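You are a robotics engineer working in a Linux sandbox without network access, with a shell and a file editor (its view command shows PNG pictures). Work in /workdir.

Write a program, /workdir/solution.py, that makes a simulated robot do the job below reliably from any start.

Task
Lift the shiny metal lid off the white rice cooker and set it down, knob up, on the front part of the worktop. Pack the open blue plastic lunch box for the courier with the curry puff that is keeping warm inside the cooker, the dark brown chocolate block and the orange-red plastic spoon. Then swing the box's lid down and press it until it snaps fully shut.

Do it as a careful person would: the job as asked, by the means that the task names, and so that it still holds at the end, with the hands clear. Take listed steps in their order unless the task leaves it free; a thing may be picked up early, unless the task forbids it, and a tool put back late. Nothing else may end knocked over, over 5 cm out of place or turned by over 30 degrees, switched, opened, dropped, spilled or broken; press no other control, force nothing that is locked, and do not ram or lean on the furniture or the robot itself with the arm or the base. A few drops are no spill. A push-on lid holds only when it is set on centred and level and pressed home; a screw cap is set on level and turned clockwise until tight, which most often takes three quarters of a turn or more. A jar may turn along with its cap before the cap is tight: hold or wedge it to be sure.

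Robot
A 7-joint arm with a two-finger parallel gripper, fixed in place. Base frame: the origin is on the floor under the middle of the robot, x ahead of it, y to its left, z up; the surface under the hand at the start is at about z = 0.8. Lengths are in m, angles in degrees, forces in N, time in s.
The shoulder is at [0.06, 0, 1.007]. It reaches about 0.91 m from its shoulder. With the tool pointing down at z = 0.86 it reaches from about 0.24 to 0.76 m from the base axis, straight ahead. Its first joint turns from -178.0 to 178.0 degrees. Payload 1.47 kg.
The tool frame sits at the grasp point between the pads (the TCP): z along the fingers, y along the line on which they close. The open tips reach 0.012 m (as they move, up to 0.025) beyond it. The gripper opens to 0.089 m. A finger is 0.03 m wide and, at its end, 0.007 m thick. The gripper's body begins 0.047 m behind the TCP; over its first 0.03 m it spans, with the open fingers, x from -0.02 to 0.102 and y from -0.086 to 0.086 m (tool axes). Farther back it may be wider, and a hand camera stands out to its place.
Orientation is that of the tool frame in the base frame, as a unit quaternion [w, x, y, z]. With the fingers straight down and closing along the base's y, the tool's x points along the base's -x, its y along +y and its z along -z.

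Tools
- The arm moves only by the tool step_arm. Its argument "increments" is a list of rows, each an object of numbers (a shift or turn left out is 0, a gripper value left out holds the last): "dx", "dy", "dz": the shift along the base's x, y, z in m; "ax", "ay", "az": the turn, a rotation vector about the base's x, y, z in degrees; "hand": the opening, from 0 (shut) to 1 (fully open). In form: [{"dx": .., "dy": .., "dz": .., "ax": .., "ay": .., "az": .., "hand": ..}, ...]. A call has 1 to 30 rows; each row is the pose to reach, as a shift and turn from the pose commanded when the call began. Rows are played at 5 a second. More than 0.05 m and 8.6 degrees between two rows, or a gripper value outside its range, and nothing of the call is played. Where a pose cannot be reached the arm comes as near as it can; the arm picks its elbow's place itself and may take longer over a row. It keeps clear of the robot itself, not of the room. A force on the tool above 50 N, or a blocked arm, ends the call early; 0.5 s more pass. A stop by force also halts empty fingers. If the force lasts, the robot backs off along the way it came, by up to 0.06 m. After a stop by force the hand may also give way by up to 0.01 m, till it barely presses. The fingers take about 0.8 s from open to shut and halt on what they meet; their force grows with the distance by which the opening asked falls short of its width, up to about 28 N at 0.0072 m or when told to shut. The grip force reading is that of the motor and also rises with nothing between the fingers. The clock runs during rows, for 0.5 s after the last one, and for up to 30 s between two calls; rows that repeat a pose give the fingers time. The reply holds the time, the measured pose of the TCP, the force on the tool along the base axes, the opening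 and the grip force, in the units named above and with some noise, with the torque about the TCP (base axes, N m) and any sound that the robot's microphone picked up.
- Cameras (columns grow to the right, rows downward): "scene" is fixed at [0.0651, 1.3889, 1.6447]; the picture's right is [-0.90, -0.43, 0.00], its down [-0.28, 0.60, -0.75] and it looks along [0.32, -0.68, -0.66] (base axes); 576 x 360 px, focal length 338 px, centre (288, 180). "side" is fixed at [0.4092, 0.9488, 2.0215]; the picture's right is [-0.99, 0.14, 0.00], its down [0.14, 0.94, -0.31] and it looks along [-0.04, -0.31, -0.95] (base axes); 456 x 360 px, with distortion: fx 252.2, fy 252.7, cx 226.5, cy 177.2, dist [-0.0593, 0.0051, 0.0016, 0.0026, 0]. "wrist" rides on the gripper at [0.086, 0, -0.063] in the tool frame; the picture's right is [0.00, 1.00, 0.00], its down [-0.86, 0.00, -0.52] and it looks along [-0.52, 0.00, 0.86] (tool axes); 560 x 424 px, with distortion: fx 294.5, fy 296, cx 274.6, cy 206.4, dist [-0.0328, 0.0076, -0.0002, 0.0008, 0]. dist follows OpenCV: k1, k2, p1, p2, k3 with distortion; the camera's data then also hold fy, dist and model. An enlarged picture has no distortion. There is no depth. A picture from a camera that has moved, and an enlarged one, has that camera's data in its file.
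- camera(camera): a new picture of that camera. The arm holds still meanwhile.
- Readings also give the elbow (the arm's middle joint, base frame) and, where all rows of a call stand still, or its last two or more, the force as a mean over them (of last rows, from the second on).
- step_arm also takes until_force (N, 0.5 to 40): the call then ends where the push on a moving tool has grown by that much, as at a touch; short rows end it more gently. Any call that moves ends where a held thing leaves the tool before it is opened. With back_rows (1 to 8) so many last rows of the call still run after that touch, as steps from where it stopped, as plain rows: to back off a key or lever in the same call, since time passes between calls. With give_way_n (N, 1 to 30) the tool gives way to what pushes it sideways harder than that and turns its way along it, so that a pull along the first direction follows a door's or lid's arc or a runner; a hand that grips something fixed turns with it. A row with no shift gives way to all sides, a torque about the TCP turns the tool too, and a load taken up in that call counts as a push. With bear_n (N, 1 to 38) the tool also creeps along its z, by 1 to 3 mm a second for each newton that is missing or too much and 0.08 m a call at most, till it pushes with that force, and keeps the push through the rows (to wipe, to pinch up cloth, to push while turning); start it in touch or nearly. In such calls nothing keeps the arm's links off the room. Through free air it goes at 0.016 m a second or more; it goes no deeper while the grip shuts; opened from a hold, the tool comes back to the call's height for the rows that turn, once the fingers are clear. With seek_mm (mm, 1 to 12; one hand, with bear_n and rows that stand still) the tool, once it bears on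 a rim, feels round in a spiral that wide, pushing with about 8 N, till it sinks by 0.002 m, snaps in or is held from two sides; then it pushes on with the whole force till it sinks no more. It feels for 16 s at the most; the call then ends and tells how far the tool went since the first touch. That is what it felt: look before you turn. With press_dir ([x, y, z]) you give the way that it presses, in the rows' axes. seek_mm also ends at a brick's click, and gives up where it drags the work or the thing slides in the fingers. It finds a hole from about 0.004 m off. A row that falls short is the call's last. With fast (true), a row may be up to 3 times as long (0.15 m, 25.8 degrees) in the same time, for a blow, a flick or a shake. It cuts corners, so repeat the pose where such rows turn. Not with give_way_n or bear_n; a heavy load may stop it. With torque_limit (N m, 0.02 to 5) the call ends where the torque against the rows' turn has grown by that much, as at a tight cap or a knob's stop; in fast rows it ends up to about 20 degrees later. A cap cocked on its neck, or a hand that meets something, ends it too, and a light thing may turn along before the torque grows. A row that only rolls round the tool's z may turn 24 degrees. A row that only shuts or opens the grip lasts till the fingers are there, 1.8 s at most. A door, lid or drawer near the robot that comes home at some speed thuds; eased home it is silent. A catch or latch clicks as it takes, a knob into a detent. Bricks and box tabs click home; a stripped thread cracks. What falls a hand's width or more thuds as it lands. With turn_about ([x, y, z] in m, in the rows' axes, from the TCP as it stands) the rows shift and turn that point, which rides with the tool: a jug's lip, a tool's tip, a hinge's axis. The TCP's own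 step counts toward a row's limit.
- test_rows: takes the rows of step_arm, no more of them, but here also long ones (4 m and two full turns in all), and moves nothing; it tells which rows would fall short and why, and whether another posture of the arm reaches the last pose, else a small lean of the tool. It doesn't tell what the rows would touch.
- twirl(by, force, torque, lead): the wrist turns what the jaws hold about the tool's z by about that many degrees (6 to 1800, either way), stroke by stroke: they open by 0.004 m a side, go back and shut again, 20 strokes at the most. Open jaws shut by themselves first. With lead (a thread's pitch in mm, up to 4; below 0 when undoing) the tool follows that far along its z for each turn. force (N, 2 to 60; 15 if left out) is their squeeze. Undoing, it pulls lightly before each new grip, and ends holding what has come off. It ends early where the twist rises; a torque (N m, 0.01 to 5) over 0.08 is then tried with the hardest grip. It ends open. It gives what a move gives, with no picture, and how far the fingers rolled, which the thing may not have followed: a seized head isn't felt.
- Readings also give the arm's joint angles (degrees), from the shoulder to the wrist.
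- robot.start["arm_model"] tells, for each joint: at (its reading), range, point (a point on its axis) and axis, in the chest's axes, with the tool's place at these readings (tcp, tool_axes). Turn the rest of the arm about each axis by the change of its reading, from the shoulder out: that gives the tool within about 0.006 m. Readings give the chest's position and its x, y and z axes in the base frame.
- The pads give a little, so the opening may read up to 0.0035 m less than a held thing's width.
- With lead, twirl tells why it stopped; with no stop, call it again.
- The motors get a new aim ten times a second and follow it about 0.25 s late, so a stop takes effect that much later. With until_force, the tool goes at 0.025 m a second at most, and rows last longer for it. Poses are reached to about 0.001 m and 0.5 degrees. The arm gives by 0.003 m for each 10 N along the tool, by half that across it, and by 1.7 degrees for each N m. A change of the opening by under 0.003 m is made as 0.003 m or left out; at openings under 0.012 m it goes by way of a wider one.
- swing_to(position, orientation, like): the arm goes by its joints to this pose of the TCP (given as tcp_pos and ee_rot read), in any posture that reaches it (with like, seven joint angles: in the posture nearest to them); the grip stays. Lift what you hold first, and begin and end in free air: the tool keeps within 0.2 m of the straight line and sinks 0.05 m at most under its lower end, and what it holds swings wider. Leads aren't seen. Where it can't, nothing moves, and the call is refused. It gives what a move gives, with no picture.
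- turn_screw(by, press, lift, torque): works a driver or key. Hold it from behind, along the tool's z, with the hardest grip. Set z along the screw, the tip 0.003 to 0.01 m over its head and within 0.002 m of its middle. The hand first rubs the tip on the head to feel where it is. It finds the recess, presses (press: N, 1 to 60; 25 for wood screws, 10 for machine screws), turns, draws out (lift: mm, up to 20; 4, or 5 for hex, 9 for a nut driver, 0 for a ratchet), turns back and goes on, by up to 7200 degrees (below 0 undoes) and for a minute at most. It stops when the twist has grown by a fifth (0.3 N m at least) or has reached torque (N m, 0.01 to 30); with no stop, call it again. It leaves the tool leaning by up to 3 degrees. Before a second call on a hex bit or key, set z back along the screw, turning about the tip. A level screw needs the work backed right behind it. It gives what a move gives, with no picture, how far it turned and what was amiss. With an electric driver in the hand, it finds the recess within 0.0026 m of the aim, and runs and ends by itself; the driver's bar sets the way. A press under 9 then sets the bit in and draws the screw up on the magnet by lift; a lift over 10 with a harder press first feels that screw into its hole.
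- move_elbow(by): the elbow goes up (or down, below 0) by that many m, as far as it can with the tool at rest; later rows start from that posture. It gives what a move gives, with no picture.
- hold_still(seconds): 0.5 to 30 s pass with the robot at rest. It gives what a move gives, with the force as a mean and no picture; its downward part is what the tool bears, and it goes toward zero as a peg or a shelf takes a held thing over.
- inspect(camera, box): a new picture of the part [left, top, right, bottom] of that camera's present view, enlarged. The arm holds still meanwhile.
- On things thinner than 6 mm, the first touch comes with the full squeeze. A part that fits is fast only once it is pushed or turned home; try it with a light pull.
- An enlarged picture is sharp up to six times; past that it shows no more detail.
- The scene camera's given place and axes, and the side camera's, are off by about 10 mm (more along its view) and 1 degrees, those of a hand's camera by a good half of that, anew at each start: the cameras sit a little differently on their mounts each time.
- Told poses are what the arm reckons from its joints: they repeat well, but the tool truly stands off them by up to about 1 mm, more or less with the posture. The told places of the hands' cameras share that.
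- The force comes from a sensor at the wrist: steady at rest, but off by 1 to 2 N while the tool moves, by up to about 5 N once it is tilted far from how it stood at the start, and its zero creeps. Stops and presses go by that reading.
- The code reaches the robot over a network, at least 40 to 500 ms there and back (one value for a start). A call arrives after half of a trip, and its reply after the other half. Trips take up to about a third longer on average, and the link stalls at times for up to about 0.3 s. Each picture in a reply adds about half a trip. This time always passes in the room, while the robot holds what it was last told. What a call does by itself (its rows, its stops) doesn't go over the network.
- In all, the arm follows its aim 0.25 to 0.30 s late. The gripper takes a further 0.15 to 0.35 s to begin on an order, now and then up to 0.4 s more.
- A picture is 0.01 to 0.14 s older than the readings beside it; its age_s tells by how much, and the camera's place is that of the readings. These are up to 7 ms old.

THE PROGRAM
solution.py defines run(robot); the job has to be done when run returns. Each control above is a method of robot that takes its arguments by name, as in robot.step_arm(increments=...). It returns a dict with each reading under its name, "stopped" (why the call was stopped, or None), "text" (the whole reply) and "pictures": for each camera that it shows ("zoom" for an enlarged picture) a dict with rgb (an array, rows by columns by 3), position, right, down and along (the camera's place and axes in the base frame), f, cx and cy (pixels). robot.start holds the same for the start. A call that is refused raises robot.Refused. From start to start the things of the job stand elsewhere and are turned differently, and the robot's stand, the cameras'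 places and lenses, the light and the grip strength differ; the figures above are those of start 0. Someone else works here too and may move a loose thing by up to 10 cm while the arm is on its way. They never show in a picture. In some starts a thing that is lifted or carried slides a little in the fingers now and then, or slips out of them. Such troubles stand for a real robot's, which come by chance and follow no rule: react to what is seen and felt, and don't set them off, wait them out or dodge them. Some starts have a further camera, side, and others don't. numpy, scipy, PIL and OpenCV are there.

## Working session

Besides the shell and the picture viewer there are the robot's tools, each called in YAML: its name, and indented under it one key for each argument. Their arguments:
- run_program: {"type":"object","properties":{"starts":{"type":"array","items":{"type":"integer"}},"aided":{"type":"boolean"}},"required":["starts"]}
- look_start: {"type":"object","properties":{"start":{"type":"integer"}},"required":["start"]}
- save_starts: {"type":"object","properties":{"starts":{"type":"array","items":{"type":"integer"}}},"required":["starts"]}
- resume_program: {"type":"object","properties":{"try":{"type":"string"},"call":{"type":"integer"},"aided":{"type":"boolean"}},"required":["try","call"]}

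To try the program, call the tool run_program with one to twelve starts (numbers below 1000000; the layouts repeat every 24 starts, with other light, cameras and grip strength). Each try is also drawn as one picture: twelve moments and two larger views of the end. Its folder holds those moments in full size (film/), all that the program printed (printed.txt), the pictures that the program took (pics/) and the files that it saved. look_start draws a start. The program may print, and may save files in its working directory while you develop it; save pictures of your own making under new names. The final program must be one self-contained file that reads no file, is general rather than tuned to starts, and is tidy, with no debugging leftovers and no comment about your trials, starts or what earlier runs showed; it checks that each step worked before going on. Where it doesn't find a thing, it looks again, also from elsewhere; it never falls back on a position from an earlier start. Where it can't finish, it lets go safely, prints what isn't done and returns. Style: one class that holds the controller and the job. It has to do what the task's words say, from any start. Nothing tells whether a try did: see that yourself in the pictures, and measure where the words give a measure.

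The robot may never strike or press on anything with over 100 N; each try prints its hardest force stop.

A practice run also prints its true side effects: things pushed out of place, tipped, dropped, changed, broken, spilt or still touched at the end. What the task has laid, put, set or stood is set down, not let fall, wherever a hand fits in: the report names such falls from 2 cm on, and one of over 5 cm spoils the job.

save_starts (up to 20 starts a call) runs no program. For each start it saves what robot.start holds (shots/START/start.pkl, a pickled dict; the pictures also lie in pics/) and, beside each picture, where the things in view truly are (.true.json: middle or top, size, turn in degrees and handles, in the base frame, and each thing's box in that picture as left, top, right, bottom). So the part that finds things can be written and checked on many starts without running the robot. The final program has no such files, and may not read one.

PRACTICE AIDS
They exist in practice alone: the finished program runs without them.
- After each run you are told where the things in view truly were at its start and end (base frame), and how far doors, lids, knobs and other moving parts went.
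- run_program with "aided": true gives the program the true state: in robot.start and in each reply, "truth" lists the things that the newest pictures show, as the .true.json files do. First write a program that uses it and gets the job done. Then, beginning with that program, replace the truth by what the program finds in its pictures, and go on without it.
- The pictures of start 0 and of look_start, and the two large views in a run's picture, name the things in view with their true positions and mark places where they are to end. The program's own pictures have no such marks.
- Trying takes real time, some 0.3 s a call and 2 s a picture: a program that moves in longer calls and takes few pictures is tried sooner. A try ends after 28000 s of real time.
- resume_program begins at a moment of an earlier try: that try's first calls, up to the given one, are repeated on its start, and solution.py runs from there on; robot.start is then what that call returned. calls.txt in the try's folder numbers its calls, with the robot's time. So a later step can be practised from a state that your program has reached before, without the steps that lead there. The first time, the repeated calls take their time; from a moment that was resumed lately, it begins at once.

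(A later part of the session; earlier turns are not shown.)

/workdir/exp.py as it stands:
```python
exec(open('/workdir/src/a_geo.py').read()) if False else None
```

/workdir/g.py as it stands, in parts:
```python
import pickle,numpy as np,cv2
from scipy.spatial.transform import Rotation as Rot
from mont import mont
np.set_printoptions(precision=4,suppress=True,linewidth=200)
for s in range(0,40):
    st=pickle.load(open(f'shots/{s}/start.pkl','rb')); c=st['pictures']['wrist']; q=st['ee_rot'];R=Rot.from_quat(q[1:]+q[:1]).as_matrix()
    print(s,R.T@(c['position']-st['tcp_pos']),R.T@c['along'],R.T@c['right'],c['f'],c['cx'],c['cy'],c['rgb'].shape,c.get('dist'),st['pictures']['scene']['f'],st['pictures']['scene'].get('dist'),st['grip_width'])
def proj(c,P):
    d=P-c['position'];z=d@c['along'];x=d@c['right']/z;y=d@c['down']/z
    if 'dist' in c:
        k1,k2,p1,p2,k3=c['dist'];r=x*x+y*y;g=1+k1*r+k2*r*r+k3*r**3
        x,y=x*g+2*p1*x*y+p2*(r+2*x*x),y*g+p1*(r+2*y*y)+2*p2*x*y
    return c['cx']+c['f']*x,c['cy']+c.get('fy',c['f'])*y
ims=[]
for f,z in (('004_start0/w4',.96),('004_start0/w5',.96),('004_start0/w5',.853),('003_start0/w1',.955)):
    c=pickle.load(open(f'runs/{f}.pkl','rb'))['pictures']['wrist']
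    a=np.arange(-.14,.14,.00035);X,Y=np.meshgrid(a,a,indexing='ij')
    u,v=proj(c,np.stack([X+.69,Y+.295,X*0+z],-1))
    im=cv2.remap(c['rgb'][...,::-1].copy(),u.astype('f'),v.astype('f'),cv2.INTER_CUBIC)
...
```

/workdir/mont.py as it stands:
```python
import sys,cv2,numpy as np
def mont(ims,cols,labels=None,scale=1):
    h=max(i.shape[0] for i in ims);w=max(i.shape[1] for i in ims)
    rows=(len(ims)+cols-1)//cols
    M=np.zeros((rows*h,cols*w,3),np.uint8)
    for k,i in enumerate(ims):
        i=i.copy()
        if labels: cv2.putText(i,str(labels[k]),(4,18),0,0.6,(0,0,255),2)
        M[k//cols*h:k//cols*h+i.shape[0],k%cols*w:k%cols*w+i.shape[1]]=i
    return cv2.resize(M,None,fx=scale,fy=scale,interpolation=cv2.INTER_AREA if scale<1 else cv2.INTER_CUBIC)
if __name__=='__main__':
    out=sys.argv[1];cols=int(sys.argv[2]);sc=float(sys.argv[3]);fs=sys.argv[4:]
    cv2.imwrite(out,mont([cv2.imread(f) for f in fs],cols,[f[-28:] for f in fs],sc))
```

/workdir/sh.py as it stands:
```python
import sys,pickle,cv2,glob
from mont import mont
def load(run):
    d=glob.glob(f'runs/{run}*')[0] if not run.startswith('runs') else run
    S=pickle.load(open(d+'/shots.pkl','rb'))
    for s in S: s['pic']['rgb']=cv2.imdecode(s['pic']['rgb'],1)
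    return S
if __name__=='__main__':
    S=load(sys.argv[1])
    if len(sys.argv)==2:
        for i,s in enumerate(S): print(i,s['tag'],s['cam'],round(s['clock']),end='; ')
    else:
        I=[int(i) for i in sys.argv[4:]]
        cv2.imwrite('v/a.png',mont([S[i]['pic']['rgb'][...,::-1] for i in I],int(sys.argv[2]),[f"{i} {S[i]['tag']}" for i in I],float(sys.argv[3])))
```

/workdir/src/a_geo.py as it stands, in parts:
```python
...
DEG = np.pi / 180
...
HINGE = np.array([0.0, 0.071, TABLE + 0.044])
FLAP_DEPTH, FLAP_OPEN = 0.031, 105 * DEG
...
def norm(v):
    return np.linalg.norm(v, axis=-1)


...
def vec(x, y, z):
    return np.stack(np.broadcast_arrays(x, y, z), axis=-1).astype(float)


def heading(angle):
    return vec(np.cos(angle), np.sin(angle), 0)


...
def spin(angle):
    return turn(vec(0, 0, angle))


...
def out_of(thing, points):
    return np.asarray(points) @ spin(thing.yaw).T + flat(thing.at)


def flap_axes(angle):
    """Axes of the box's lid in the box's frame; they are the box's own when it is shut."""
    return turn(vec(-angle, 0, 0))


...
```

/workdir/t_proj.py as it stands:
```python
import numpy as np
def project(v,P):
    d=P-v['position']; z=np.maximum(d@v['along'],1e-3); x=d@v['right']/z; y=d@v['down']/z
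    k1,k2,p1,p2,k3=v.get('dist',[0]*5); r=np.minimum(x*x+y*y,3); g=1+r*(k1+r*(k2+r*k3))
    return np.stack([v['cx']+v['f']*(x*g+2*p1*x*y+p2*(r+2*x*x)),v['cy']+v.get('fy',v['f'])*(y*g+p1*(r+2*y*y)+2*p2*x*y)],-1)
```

View /workdir/runs/020_start59/film.png

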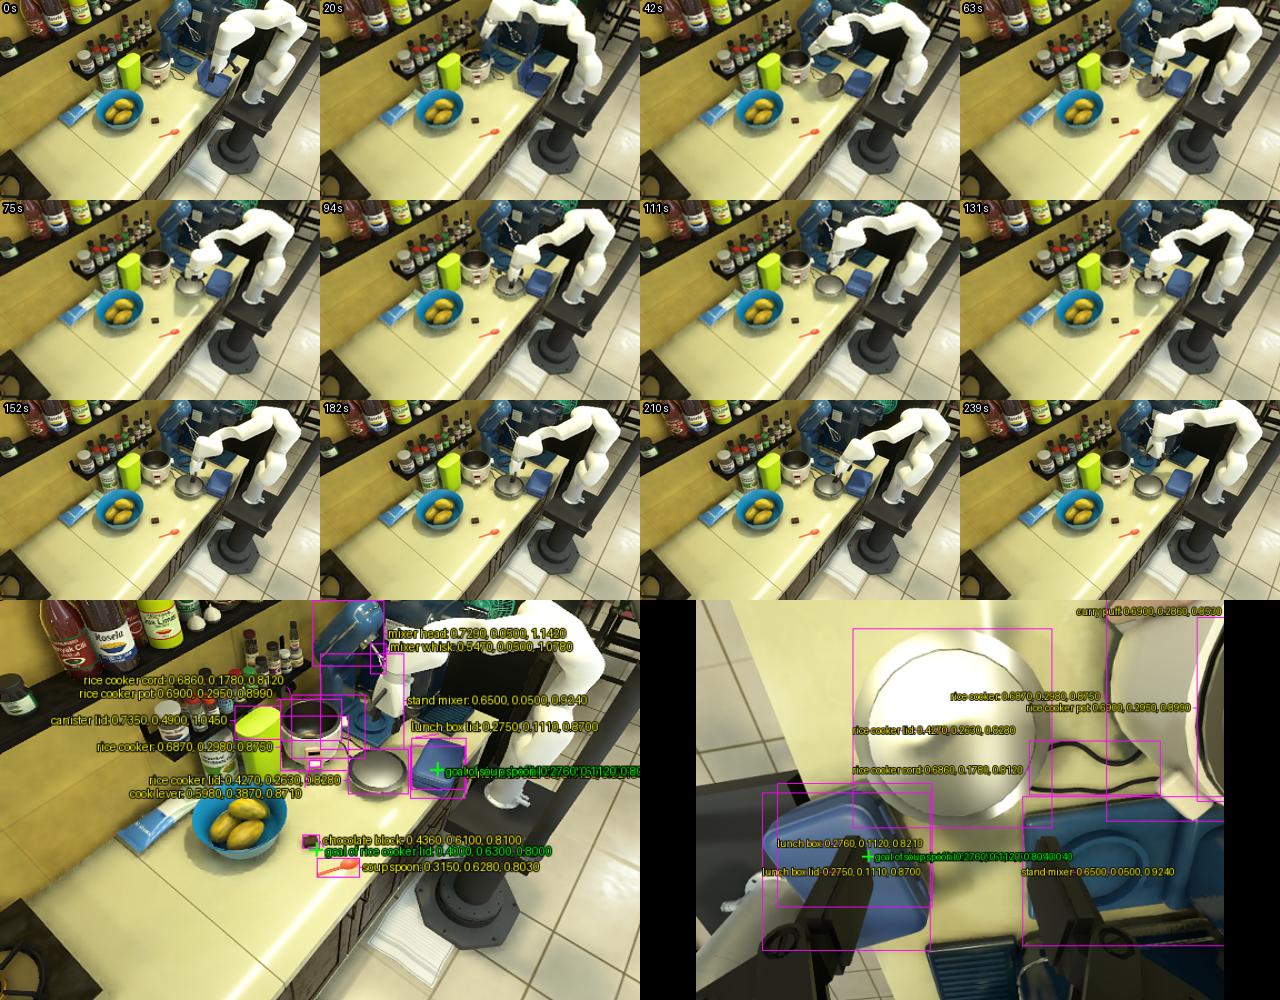

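```bash
cd /workdir; for s in 53 56 58 61 64 70; do echo == $s; grep -B3 -A0 RECOVER runs/020_start$s/log.txt | grep -v TRAVEL | sed -e 's/F \[[^]]*\] //; s/\[[-0-9]*, [-0-9]*, [-0-9]*, [-0-9]*, [-0-9]*, [-0-9]*, [-0-9]*\]//' | cut -c1-130; grep SEEN runs/020_start$s/log.txt | grep -v -E "SEEN  | cooker \[" | cut -c1-130; done
cat > t1.py <<'E'
from sh import *
import numpy as np,sys
for d in sorted(glob.glob('runs/020*')):
    S=load(d); out=[]
    for x in S:
        for k,n,h in (('curry puff','curry puff',.011),('chocolate','chocolate block',.01),('spoon','soup spoon',.0035)):
          if x['load'] and x['load']['name']==k:
            t=[t for t in x['truth'] if t['name']==n]
            if t:
                t=t[0]; out.append(f"{k[:2]} {((np.array(t['centre'])-x['pos']-x['rot']@x['load']['foot'])[2]-h)*1000:.0f}mm {t['tilt']}d")
    print(d,out)
E
python3 t1.py; for d in runs/020*; do echo $d $(sed -n '/plan_knob/,/find lid/p' $d/log.txt | grep -E "PLAN plan_lid_spot|touch" | tail -3 | sed -e 's/F .*//; s/cost[^[]*//; s/ r .*//' | tr '\n' ' '); done
```

```text
== 53
  t210 [0.3742, 0.5491, 0.8852] w 0.0101 27.8  
  t213 [0.4164, 0.3487, 0.8854] w 0.0101 27.6  
  t215 [0.4122, 0.2819, 0.884] w 0.0 22.5  stopped in row 4: the held thing left the tool
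RECOVER
--
  t249 [0.415, 0.2273, 0.8835] w 0.0101 27.3  
  t252 [0.4141, 0.2275, 0.8294] w 0.0045 25.3  stopped in row 13: touch
RECOVER
SEEN curry puff curry puff [0.74  0.236 0.842] 180 0 was None
SEEN scene spoon [0.405 0.313 0.823] -147 40 was None
SEEN scene spoon [0.385 0.198 0.804] -132 0 was None
== 56
SEEN curry puff curry puff [0.69  0.186 0.842] 180 0 was None
SEEN curry puff curry puff [0.697 0.215 0.842] 168 0 was (array([0.69 , 0.186, 0.842]), 180)
== 58
  t130 [0.5435, 0.2389, 1.0288] w 0.0381 0.0  
  t134 [0.4065, 0.2101, 0.8924] w 0.0381 0.1  
RECOVER
--
  t293 [0.339, 0.6057, 0.8854] w 0.0101 27.7  
  t299 [0.4429, 0.3727, 0.8849] w 0.0101 28.3  
  t302 [0.4341, 0.1723, 0.8865] w 0.0 20.8  stopped in row 16: the held thing left the tool
RECOVER
SEEN curry puff curry puff [0.74  0.236 0.842] 180 0 was None
SEEN scene curry puff [0.732 0.242 0.842] -173 0 was None
SEEN scene spoon [0.426 0.162 0.804] -120 0 was None
== 61
  t185 [0.2724, 0.3726, 0.8247] w 0.028 0.2  stopped in row 14: touch
  t186 [0.2724, 0.3725, 0.8249] w 0.0101 28.0  
  t188 [0.2724, 0.372, 0.837] w 0.0 22.6  stopped in row 3: the held thing left the tool
RECOVER
SEEN curry puff curry puff [0.69  0.286 0.842] 180 0 was None
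SEEN scene spoon [0.272 0.388 0.8  ] 131 0 was None
== 64
PLAN plan_packing spoon cost 0.0 [0.427 0.289 0.829] r 0.47 yaw,lean [ 0. -0.] 2.3s
  t209 [0.4054, 0.4704, 0.8852] w 0.0 17.6  
  t210 [0.4054, 0.4703, 0.8848] w 0.0 19.8  stopped in row 1: the held thing left the tool
RECOVER
--
  t244 [0.4375, 0.4339, 0.8265] w 0.0274 0.0  stopped in row 14: touch
  t246 [0.4374, 0.434, 0.8265] w 0.0101 28.1  
  t248 [0.4399, 0.4339, 0.839] w 0.0 20.1  stopped in row 3: the held thing left the tool
RECOVER
SEEN curry puff curry puff [0.74  0.236 0.842] -180 0 was None
SEEN curry puff curry puff [0.745 0.266 0.842] -180 0 was (array([0.74 , 0.236, 0.842]), -180)
SEEN scene spoon [0.414 0.434 0.8  ] 179 180 was None
SEEN scene spoon [0.417 0.434 0.8  ] 179 180 was None
== 70
PLAN plan_packing spoon cost 0.1 [0.326 0.235 0.833] r 0.35 yaw,lean [-16.   9.] 2.6s
  t190 [0.3098, 0.6916, 0.8845] w 0.0099 21.0  
  t193 [0.3552, 0.5473, 0.8988] w 0.0 16.8  stopped in row 10: the held thing left the tool
RECOVER
SEEN curry puff curry puff [0.69  0.286 0.842] -180 0 was None
SEEN curry puff curry puff [0.692 0.316 0.842] -179 0 was (array([0.69 , 0.286, 0.842]), -180)
SEEN scene spoon [0.345 0.584 0.8  ] -123 0 was None
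runs/020_start50 ['cu -2mm 5d', 'ch -9mm 2d', 'sp 0mm 0d']
runs/020_start52 ['cu -0mm 0d', 'ch -1mm 0d', 'sp -1mm 0d']
runs/020_start53 ['cu -1mm 0d', 'ch -9mm 1d', 'sp 22mm 43d', 'sp -0mm 0d']
runs/020_start56 ['cu -2mm 5d', 'ch 0mm 1d', 'sp -3mm 3d']
runs/020_start58 ['cu -3mm 3d', 'ch -0mm 0d', 'sp -0mm 0d']
runs/020_start59 []
runs/020_start61 ['cu -0mm 1d', 'ch -3mm 0d', 'sp 0mm 0d']
runs/020_start64 ['cu -0mm 0d', 'ch -0mm 0d', 'sp -1mm 178d']
runs/020_start65 ['cu -1mm 2d', 'ch 0mm 0d', 'sp 0mm 4d']
runs/020_start67 ['cu 0mm 0d', 'ch 1mm 0d', 'sp 0mm 0d']
runs/020_start70 ['cu 0mm 0d', 'ch 0mm 0d', 'sp -1mm 3d']
runs/020_start71 ['cu 0mm 0d', 'ch -0mm 0d', 'sp -0mm 0d']
runs/020_start50 PLAN plan_lid_spot [0.348 0.735 0.858] t60 [0.348, 0.7348, 0.8636] t62 [0.3481, 0.7344, 0.8634]
runs/020_start52 PLAN plan_lid_spot [0.399 0.502 0.856] t50 [0.3978, 0.5027, 0.8563]
runs/020_start53 PLAN plan_lid_spot [0.393 0.714 0.857] t58 [0.3936, 0.7136, 0.8672] t60 [0.3933, 0.7143, 0.8673]
runs/020_start56 PLAN plan_lid_spot [0.343 0.734 0.857] t58 [0.3424, 0.7338, 0.8564]
runs/020_start58 PLAN plan_lid_spot [0.443 0.524 0.857] t62 [0.4432, 0.5242, 0.8626] t63 [0.4435, 0.5246, 0.8618]
runs/020_start59 t178 [0.4204, 0.2578, 0.8759] t206 [0.4152, 0.2556, 0.8786] t236 [0.4256, 0.2606, 0.8758]
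runs/020_start61 PLAN plan_lid_spot [0.367 0.725 0.857] t55 [0.3673, 0.7251, 0.8571]
runs/020_start64 PLAN plan_lid_spot [0.397 0.714 0.858] t59 [0.3959, 0.7137, 0.8572]
runs/020_start65 PLAN plan_lid_spot [ 0.424 -0.189 0.858] t49 [0.424, -0.1888, 0.8575]
runs/020_start67 PLAN plan_lid_spot [0.377 0.724 0.858] t56 [0.3763, 0.7242, 0.8578]
runs/020_start70 PLAN plan_lid_spot [0.456 0.49 0.857] t54 [0.4557, 0.4893, 0.8603]
runs/020_start71 PLAN plan_lid_spot [0.389 0.39 0.857] t56 [0.3889, 0.3895, 0.8566]
```

```bash
cd /workdir
cat > t1.py <<'E'
from sh import *
ims=[];lab=[]
for s in (50,65,71):
    S=load(f'runs/020_start{s}')
    for x in S:
        if x['tag']=='survey': ims.append(x['pic']['rgb'][...,::-1]);lab.append(s)
cv2.imwrite('v/a.png',mont(ims,4,lab,0.75))
E
python3 t1.py
```

```text
(no output)
```

View /workdir/v/a.png

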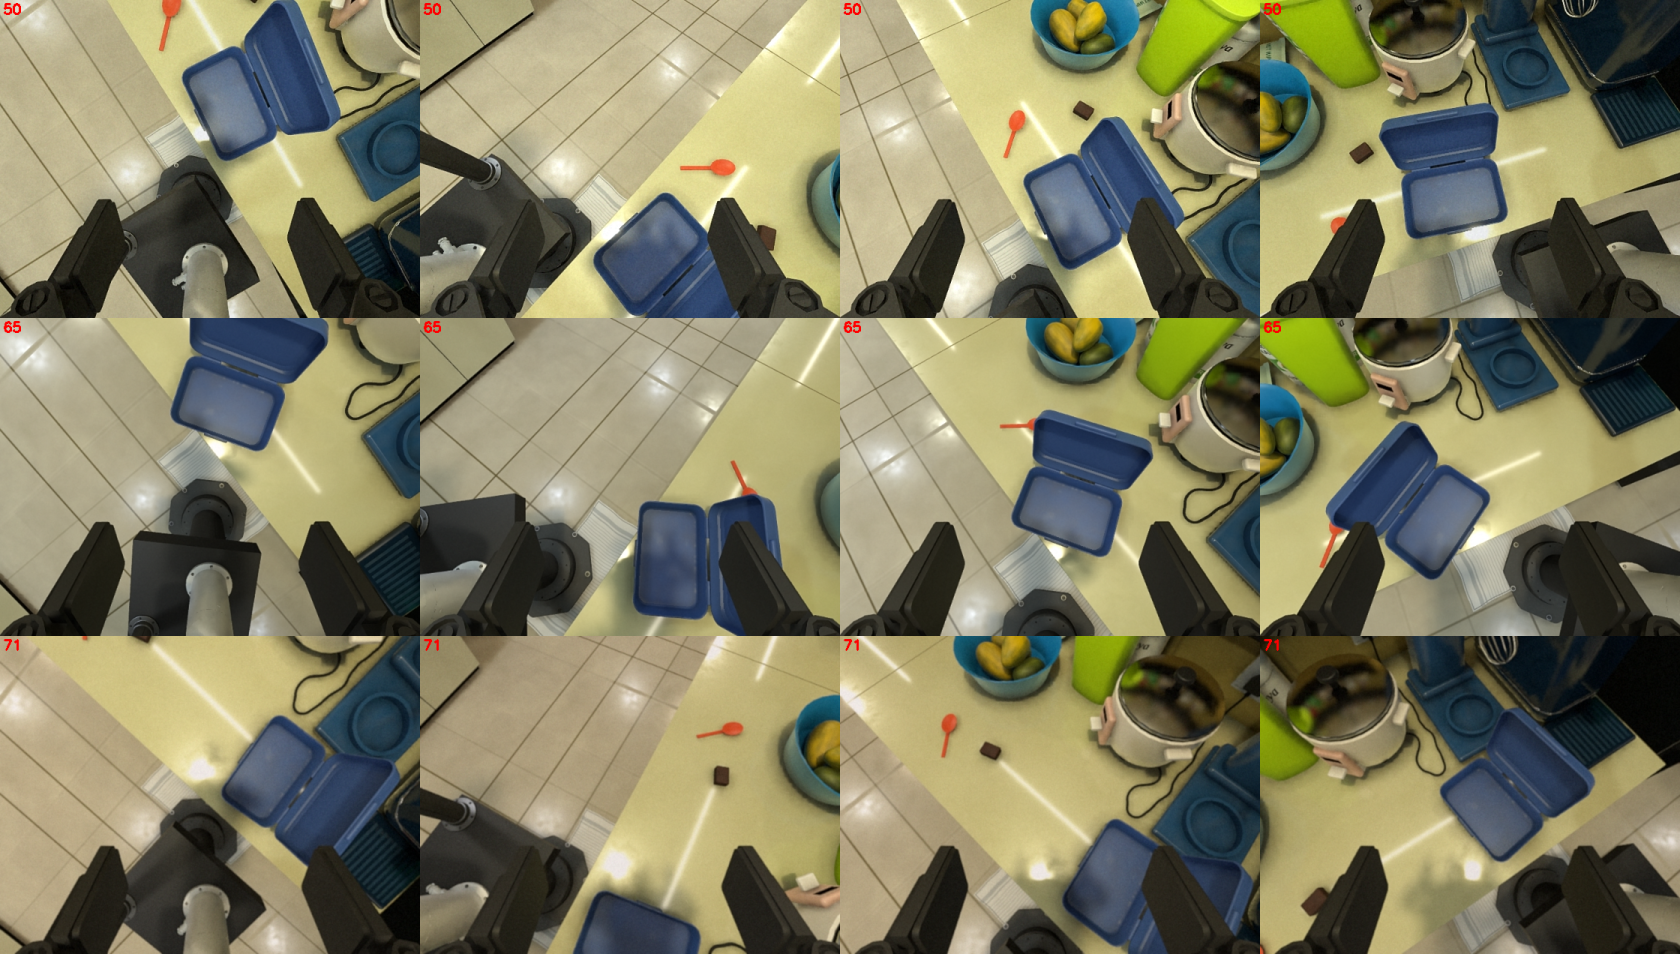

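```bash
cd /workdir; cat > data.py <<'E'
import pickle,glob,cv2,numpy as np,os
from sh import load
NAMES = {"lid": "rice cooker lid", "curry puff": "curry puff", "chocolate": "chocolate block", "spoon": "soup spoon", "cooker": "rice cooker pot"}
def runs(pat='0[12][03-9]'):
    return [d for d in sorted(glob.glob(f'runs/{pat}_*')) if os.path.exists(d+'/shots.pkl')]
def tr(x,name):
    n=NAMES.get(name,'lunch box' if name=='box' else name)
    t=[t for t in x['truth'] or [] if t['name']==n]
    return t[-1] if t else None
def worktop(S):
    for x in S:
        t=tr(x,'worktop')
        if t: return t
E
cat > t1.py <<'E'
exec(open('src/a_geo.py').read())
from data import *
from t_proj import project
import matplotlib; matplotlib.use('Agg'); import matplotlib.pyplot as plt
rng=np.random.default_rng(0); C={}
for d in runs():
    S=load(d); w=worktop(S); K=lambda p:(np.array(p,float)-[.4,.63,.8])@spin((w['yaw']-180)*DEG).T+w['top']
    loc={}
    def add(k,x,P):
        v=x['pic']; P=np.atleast_2d(P); uv=project(v,P); ok=(uv[:,0]>3)&(uv[:,0]<556)&(uv[:,1]>3)&(uv[:,1]<240)&((P-v['position'])@v['along']>.05)
        im=cv2.blur(v['rgb'],(3,3)); u=uv[ok].astype(int); loc.setdefault(k,[]).extend(im[u[:,1],u[:,0]])
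    for x in S:
        if x['cam']!='wrist': continue
        if x['tag']=='survey':
            add('work',x,K(vec(rng.uniform(.25,.45,30),rng.uniform(.78,1.0,30),.8)))
            add('floor',x,K(vec(rng.uniform(-.2,.1,10),rng.uniform(.9,1.4,10),0)))
            add('mixer',x,K(vec(rng.uniform(.55,.68,10),rng.uniform(-.02,.1,10),.83)))
            add('panel',x,K(np.array([.69,.295,.87])+heading(135*DEG)*.125+heading(45*DEG)*np.array([[.025],[-.025]])))
        b=tr(x,'box')
        if b and not x['load'] and x['tag'] in('survey',):
            B=SimpleNamespace(at=vec(*b.get('centre',b.get('top'))[:2],0),yaw=b['yaw']*DEG)
            add('boxfloor',x,out_of(B,vec(rng.uniform(-.07,.07,4),rng.uniform(-.04,.04,4),.81)))
            add('flap',x,out_of(B,HINGE+vec(rng.uniform(-.07,.07,4),rng.uniform(-.11,-.03,4),.02)@flap_axes(FLAP_OPEN).T))
        for k in('chocolate','spoon','curry puff'):
            t=tr(x,k)
            if t and not x['load'] and np.linalg.norm(t['centre']-x['pic']['position'])<.4 and k in x['tag']: add(k,x,np.array(t['centre'])+heading(t['yaw']*DEG)*(.035 if k=='spoon' else 0)+rng.uniform(-.005,.005,(3,3)))
    W=np.median(loc['work'],0) if len(loc.get('work',[]))>5 else None
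    if W is None: continue
    print(d[5:],W.astype(int),end=';')
    for k,v in loc.items(): C.setdefault(k,[]).extend([np.r_[p,W] for p in v])
fig,ax=plt.subplots(1,3,figsize=(17,6))
for k,v in C.items():
    v=np.array(v,float)+4; L=np.log(v)
    ax[0].plot(L[:,0]-L[:,1],L[:,2]-L[:,1],'.',ms=2,label=k)
    N=L[:,:3]-L[:,3:]
    ax[1].plot(N[:,0]-N[:,1],N[:,2]-N[:,1],'.',ms=2)
    ax[2].plot(N[:,0]-N[:,1],N[:,1],'.',ms=2)
ax[0].legend(markerscale=6); [a.grid() for a in ax]; plt.tight_layout(); plt.savefig('v/a.png',dpi=90)
E
python3 t1.py
```

```text
Traceback (most recent call last):
  File "/workdir/t1.py", line 4, in <module>
    import matplotlib; matplotlib.use('Agg'); import matplotlib.pyplot as plt
    ^^^^^^^^^^^^^^^^^
ModuleNotFoundError: No module named 'matplotlib'
```

View /workdir/v/a.png

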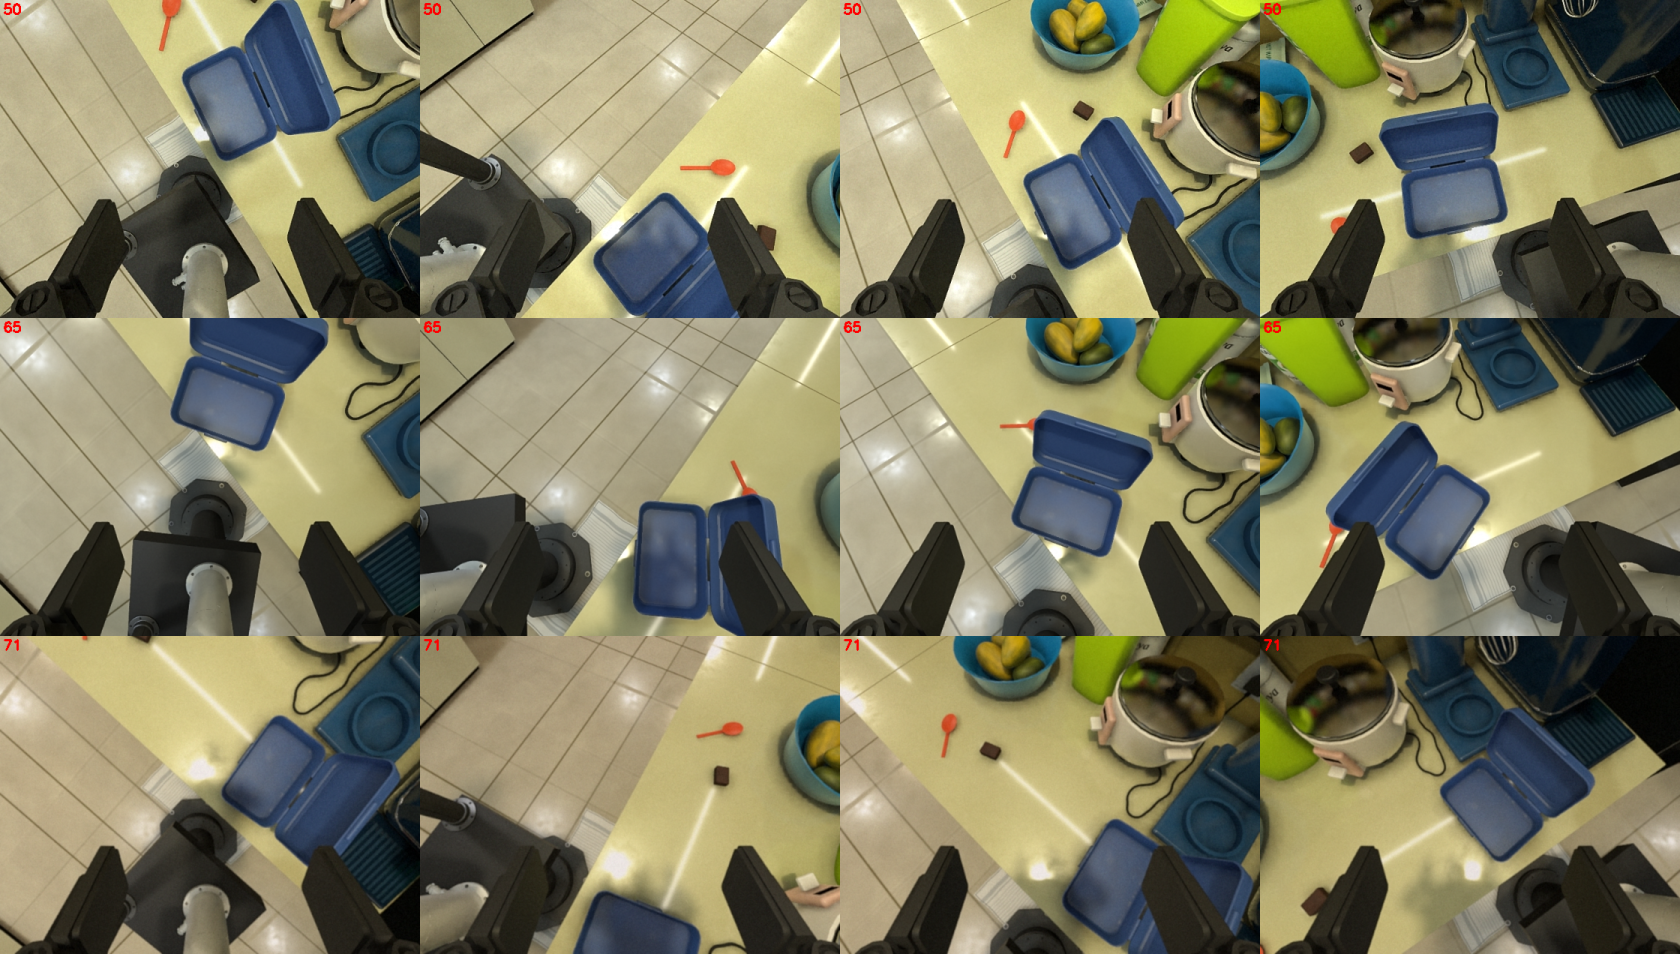

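```bash
cd /workdir; python3 - <<'E'
s=open('t1.py').read()
s=s.replace("import matplotlib; matplotlib.use('Agg'); import matplotlib.pyplot as plt\n","")
s=s[:s.index('fig,ax')]+'''
pickle.dump(C,open('colours.pkl','wb'))
'''
open('t1.py','w').write(s)
open('t3.py','w').write('''
import pickle,numpy as np,cv2
C=pickle.load(open('colours.pkl','rb'))
cols=dict(work=(0,200,200),floor=(160,160,160),mixer=(160,160,0),panel=(255,0,255),boxfloor=(255,120,120),flap=(255,0,0),chocolate=(0,0,0),spoon=(0,0,255)); cols['curry puff']=(0,140,255)
ims=[]
for mode in range(3):
    im=np.full((560,560,3),255,np.uint8)
    P=lambda a,b:(int(280+a*170),int(280-b*170))
    for t in np.arange(-1.5,1.6,.5):
        cv2.line(im,P(t,-2),P(t,2),(220,220,220) if t else (120,120,120)); cv2.line(im,P(-2,t),P(2,t),(220,220,220) if t else (120,120,120))
    for k,v in C.items():
        L=np.log(np.array(v,float)+4); N=L[:,:3]-L[:,3:]
        a,b=[(L[:,0]-L[:,1],L[:,2]-L[:,1]),(N[:,0]-N[:,1],N[:,2]-N[:,1]),(L[:,0]-L[:,1],L[:,1]-4.2)][mode]
        for x,y in zip(a,b): cv2.circle(im,P(x,y),1,cols[k],-1)
    ims.append(im)
for i,(k,c) in enumerate(cols.items()): cv2.putText(ims[0],k,(5,400+i*16),0,.5,c,1)
cv2.imwrite('v/a.png',np.hstack(ims))
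''')
E
python3 t1.py && python3 t3.py
```

```text
013_start0 [224 211 143];014_start1 [189 175 119];014_start15 [203 197 131];014_start21 [243 231 159];014_start3 [239 229 159];014_start7 [249 245 172];014_start9 [188 180 125];015_start50 [209 201 137];015_start52 [211 203 135];015_start53 [209 189 119];015_start54 [177 163 109];015_start56 [210 209 154];015_start58 [227 217 148];015_start59 [201 198 135];015_start60 [207 201 136];015_start66 [220 212 146];015_start68 [213 190 130];020_start50 [218 210 143];020_start52 [203 194 130];020_start53 [211 190 122];020_start56 [217 214 154];020_start58 [212 203 135];020_start59 [203 200 137];020_start61 [199 195 139];020_start64 [204 193 131];020_start65 [193 186 128];020_start67 [195 190 130];020_start70 [232 218 152];020_start71 [194 179 124];
```

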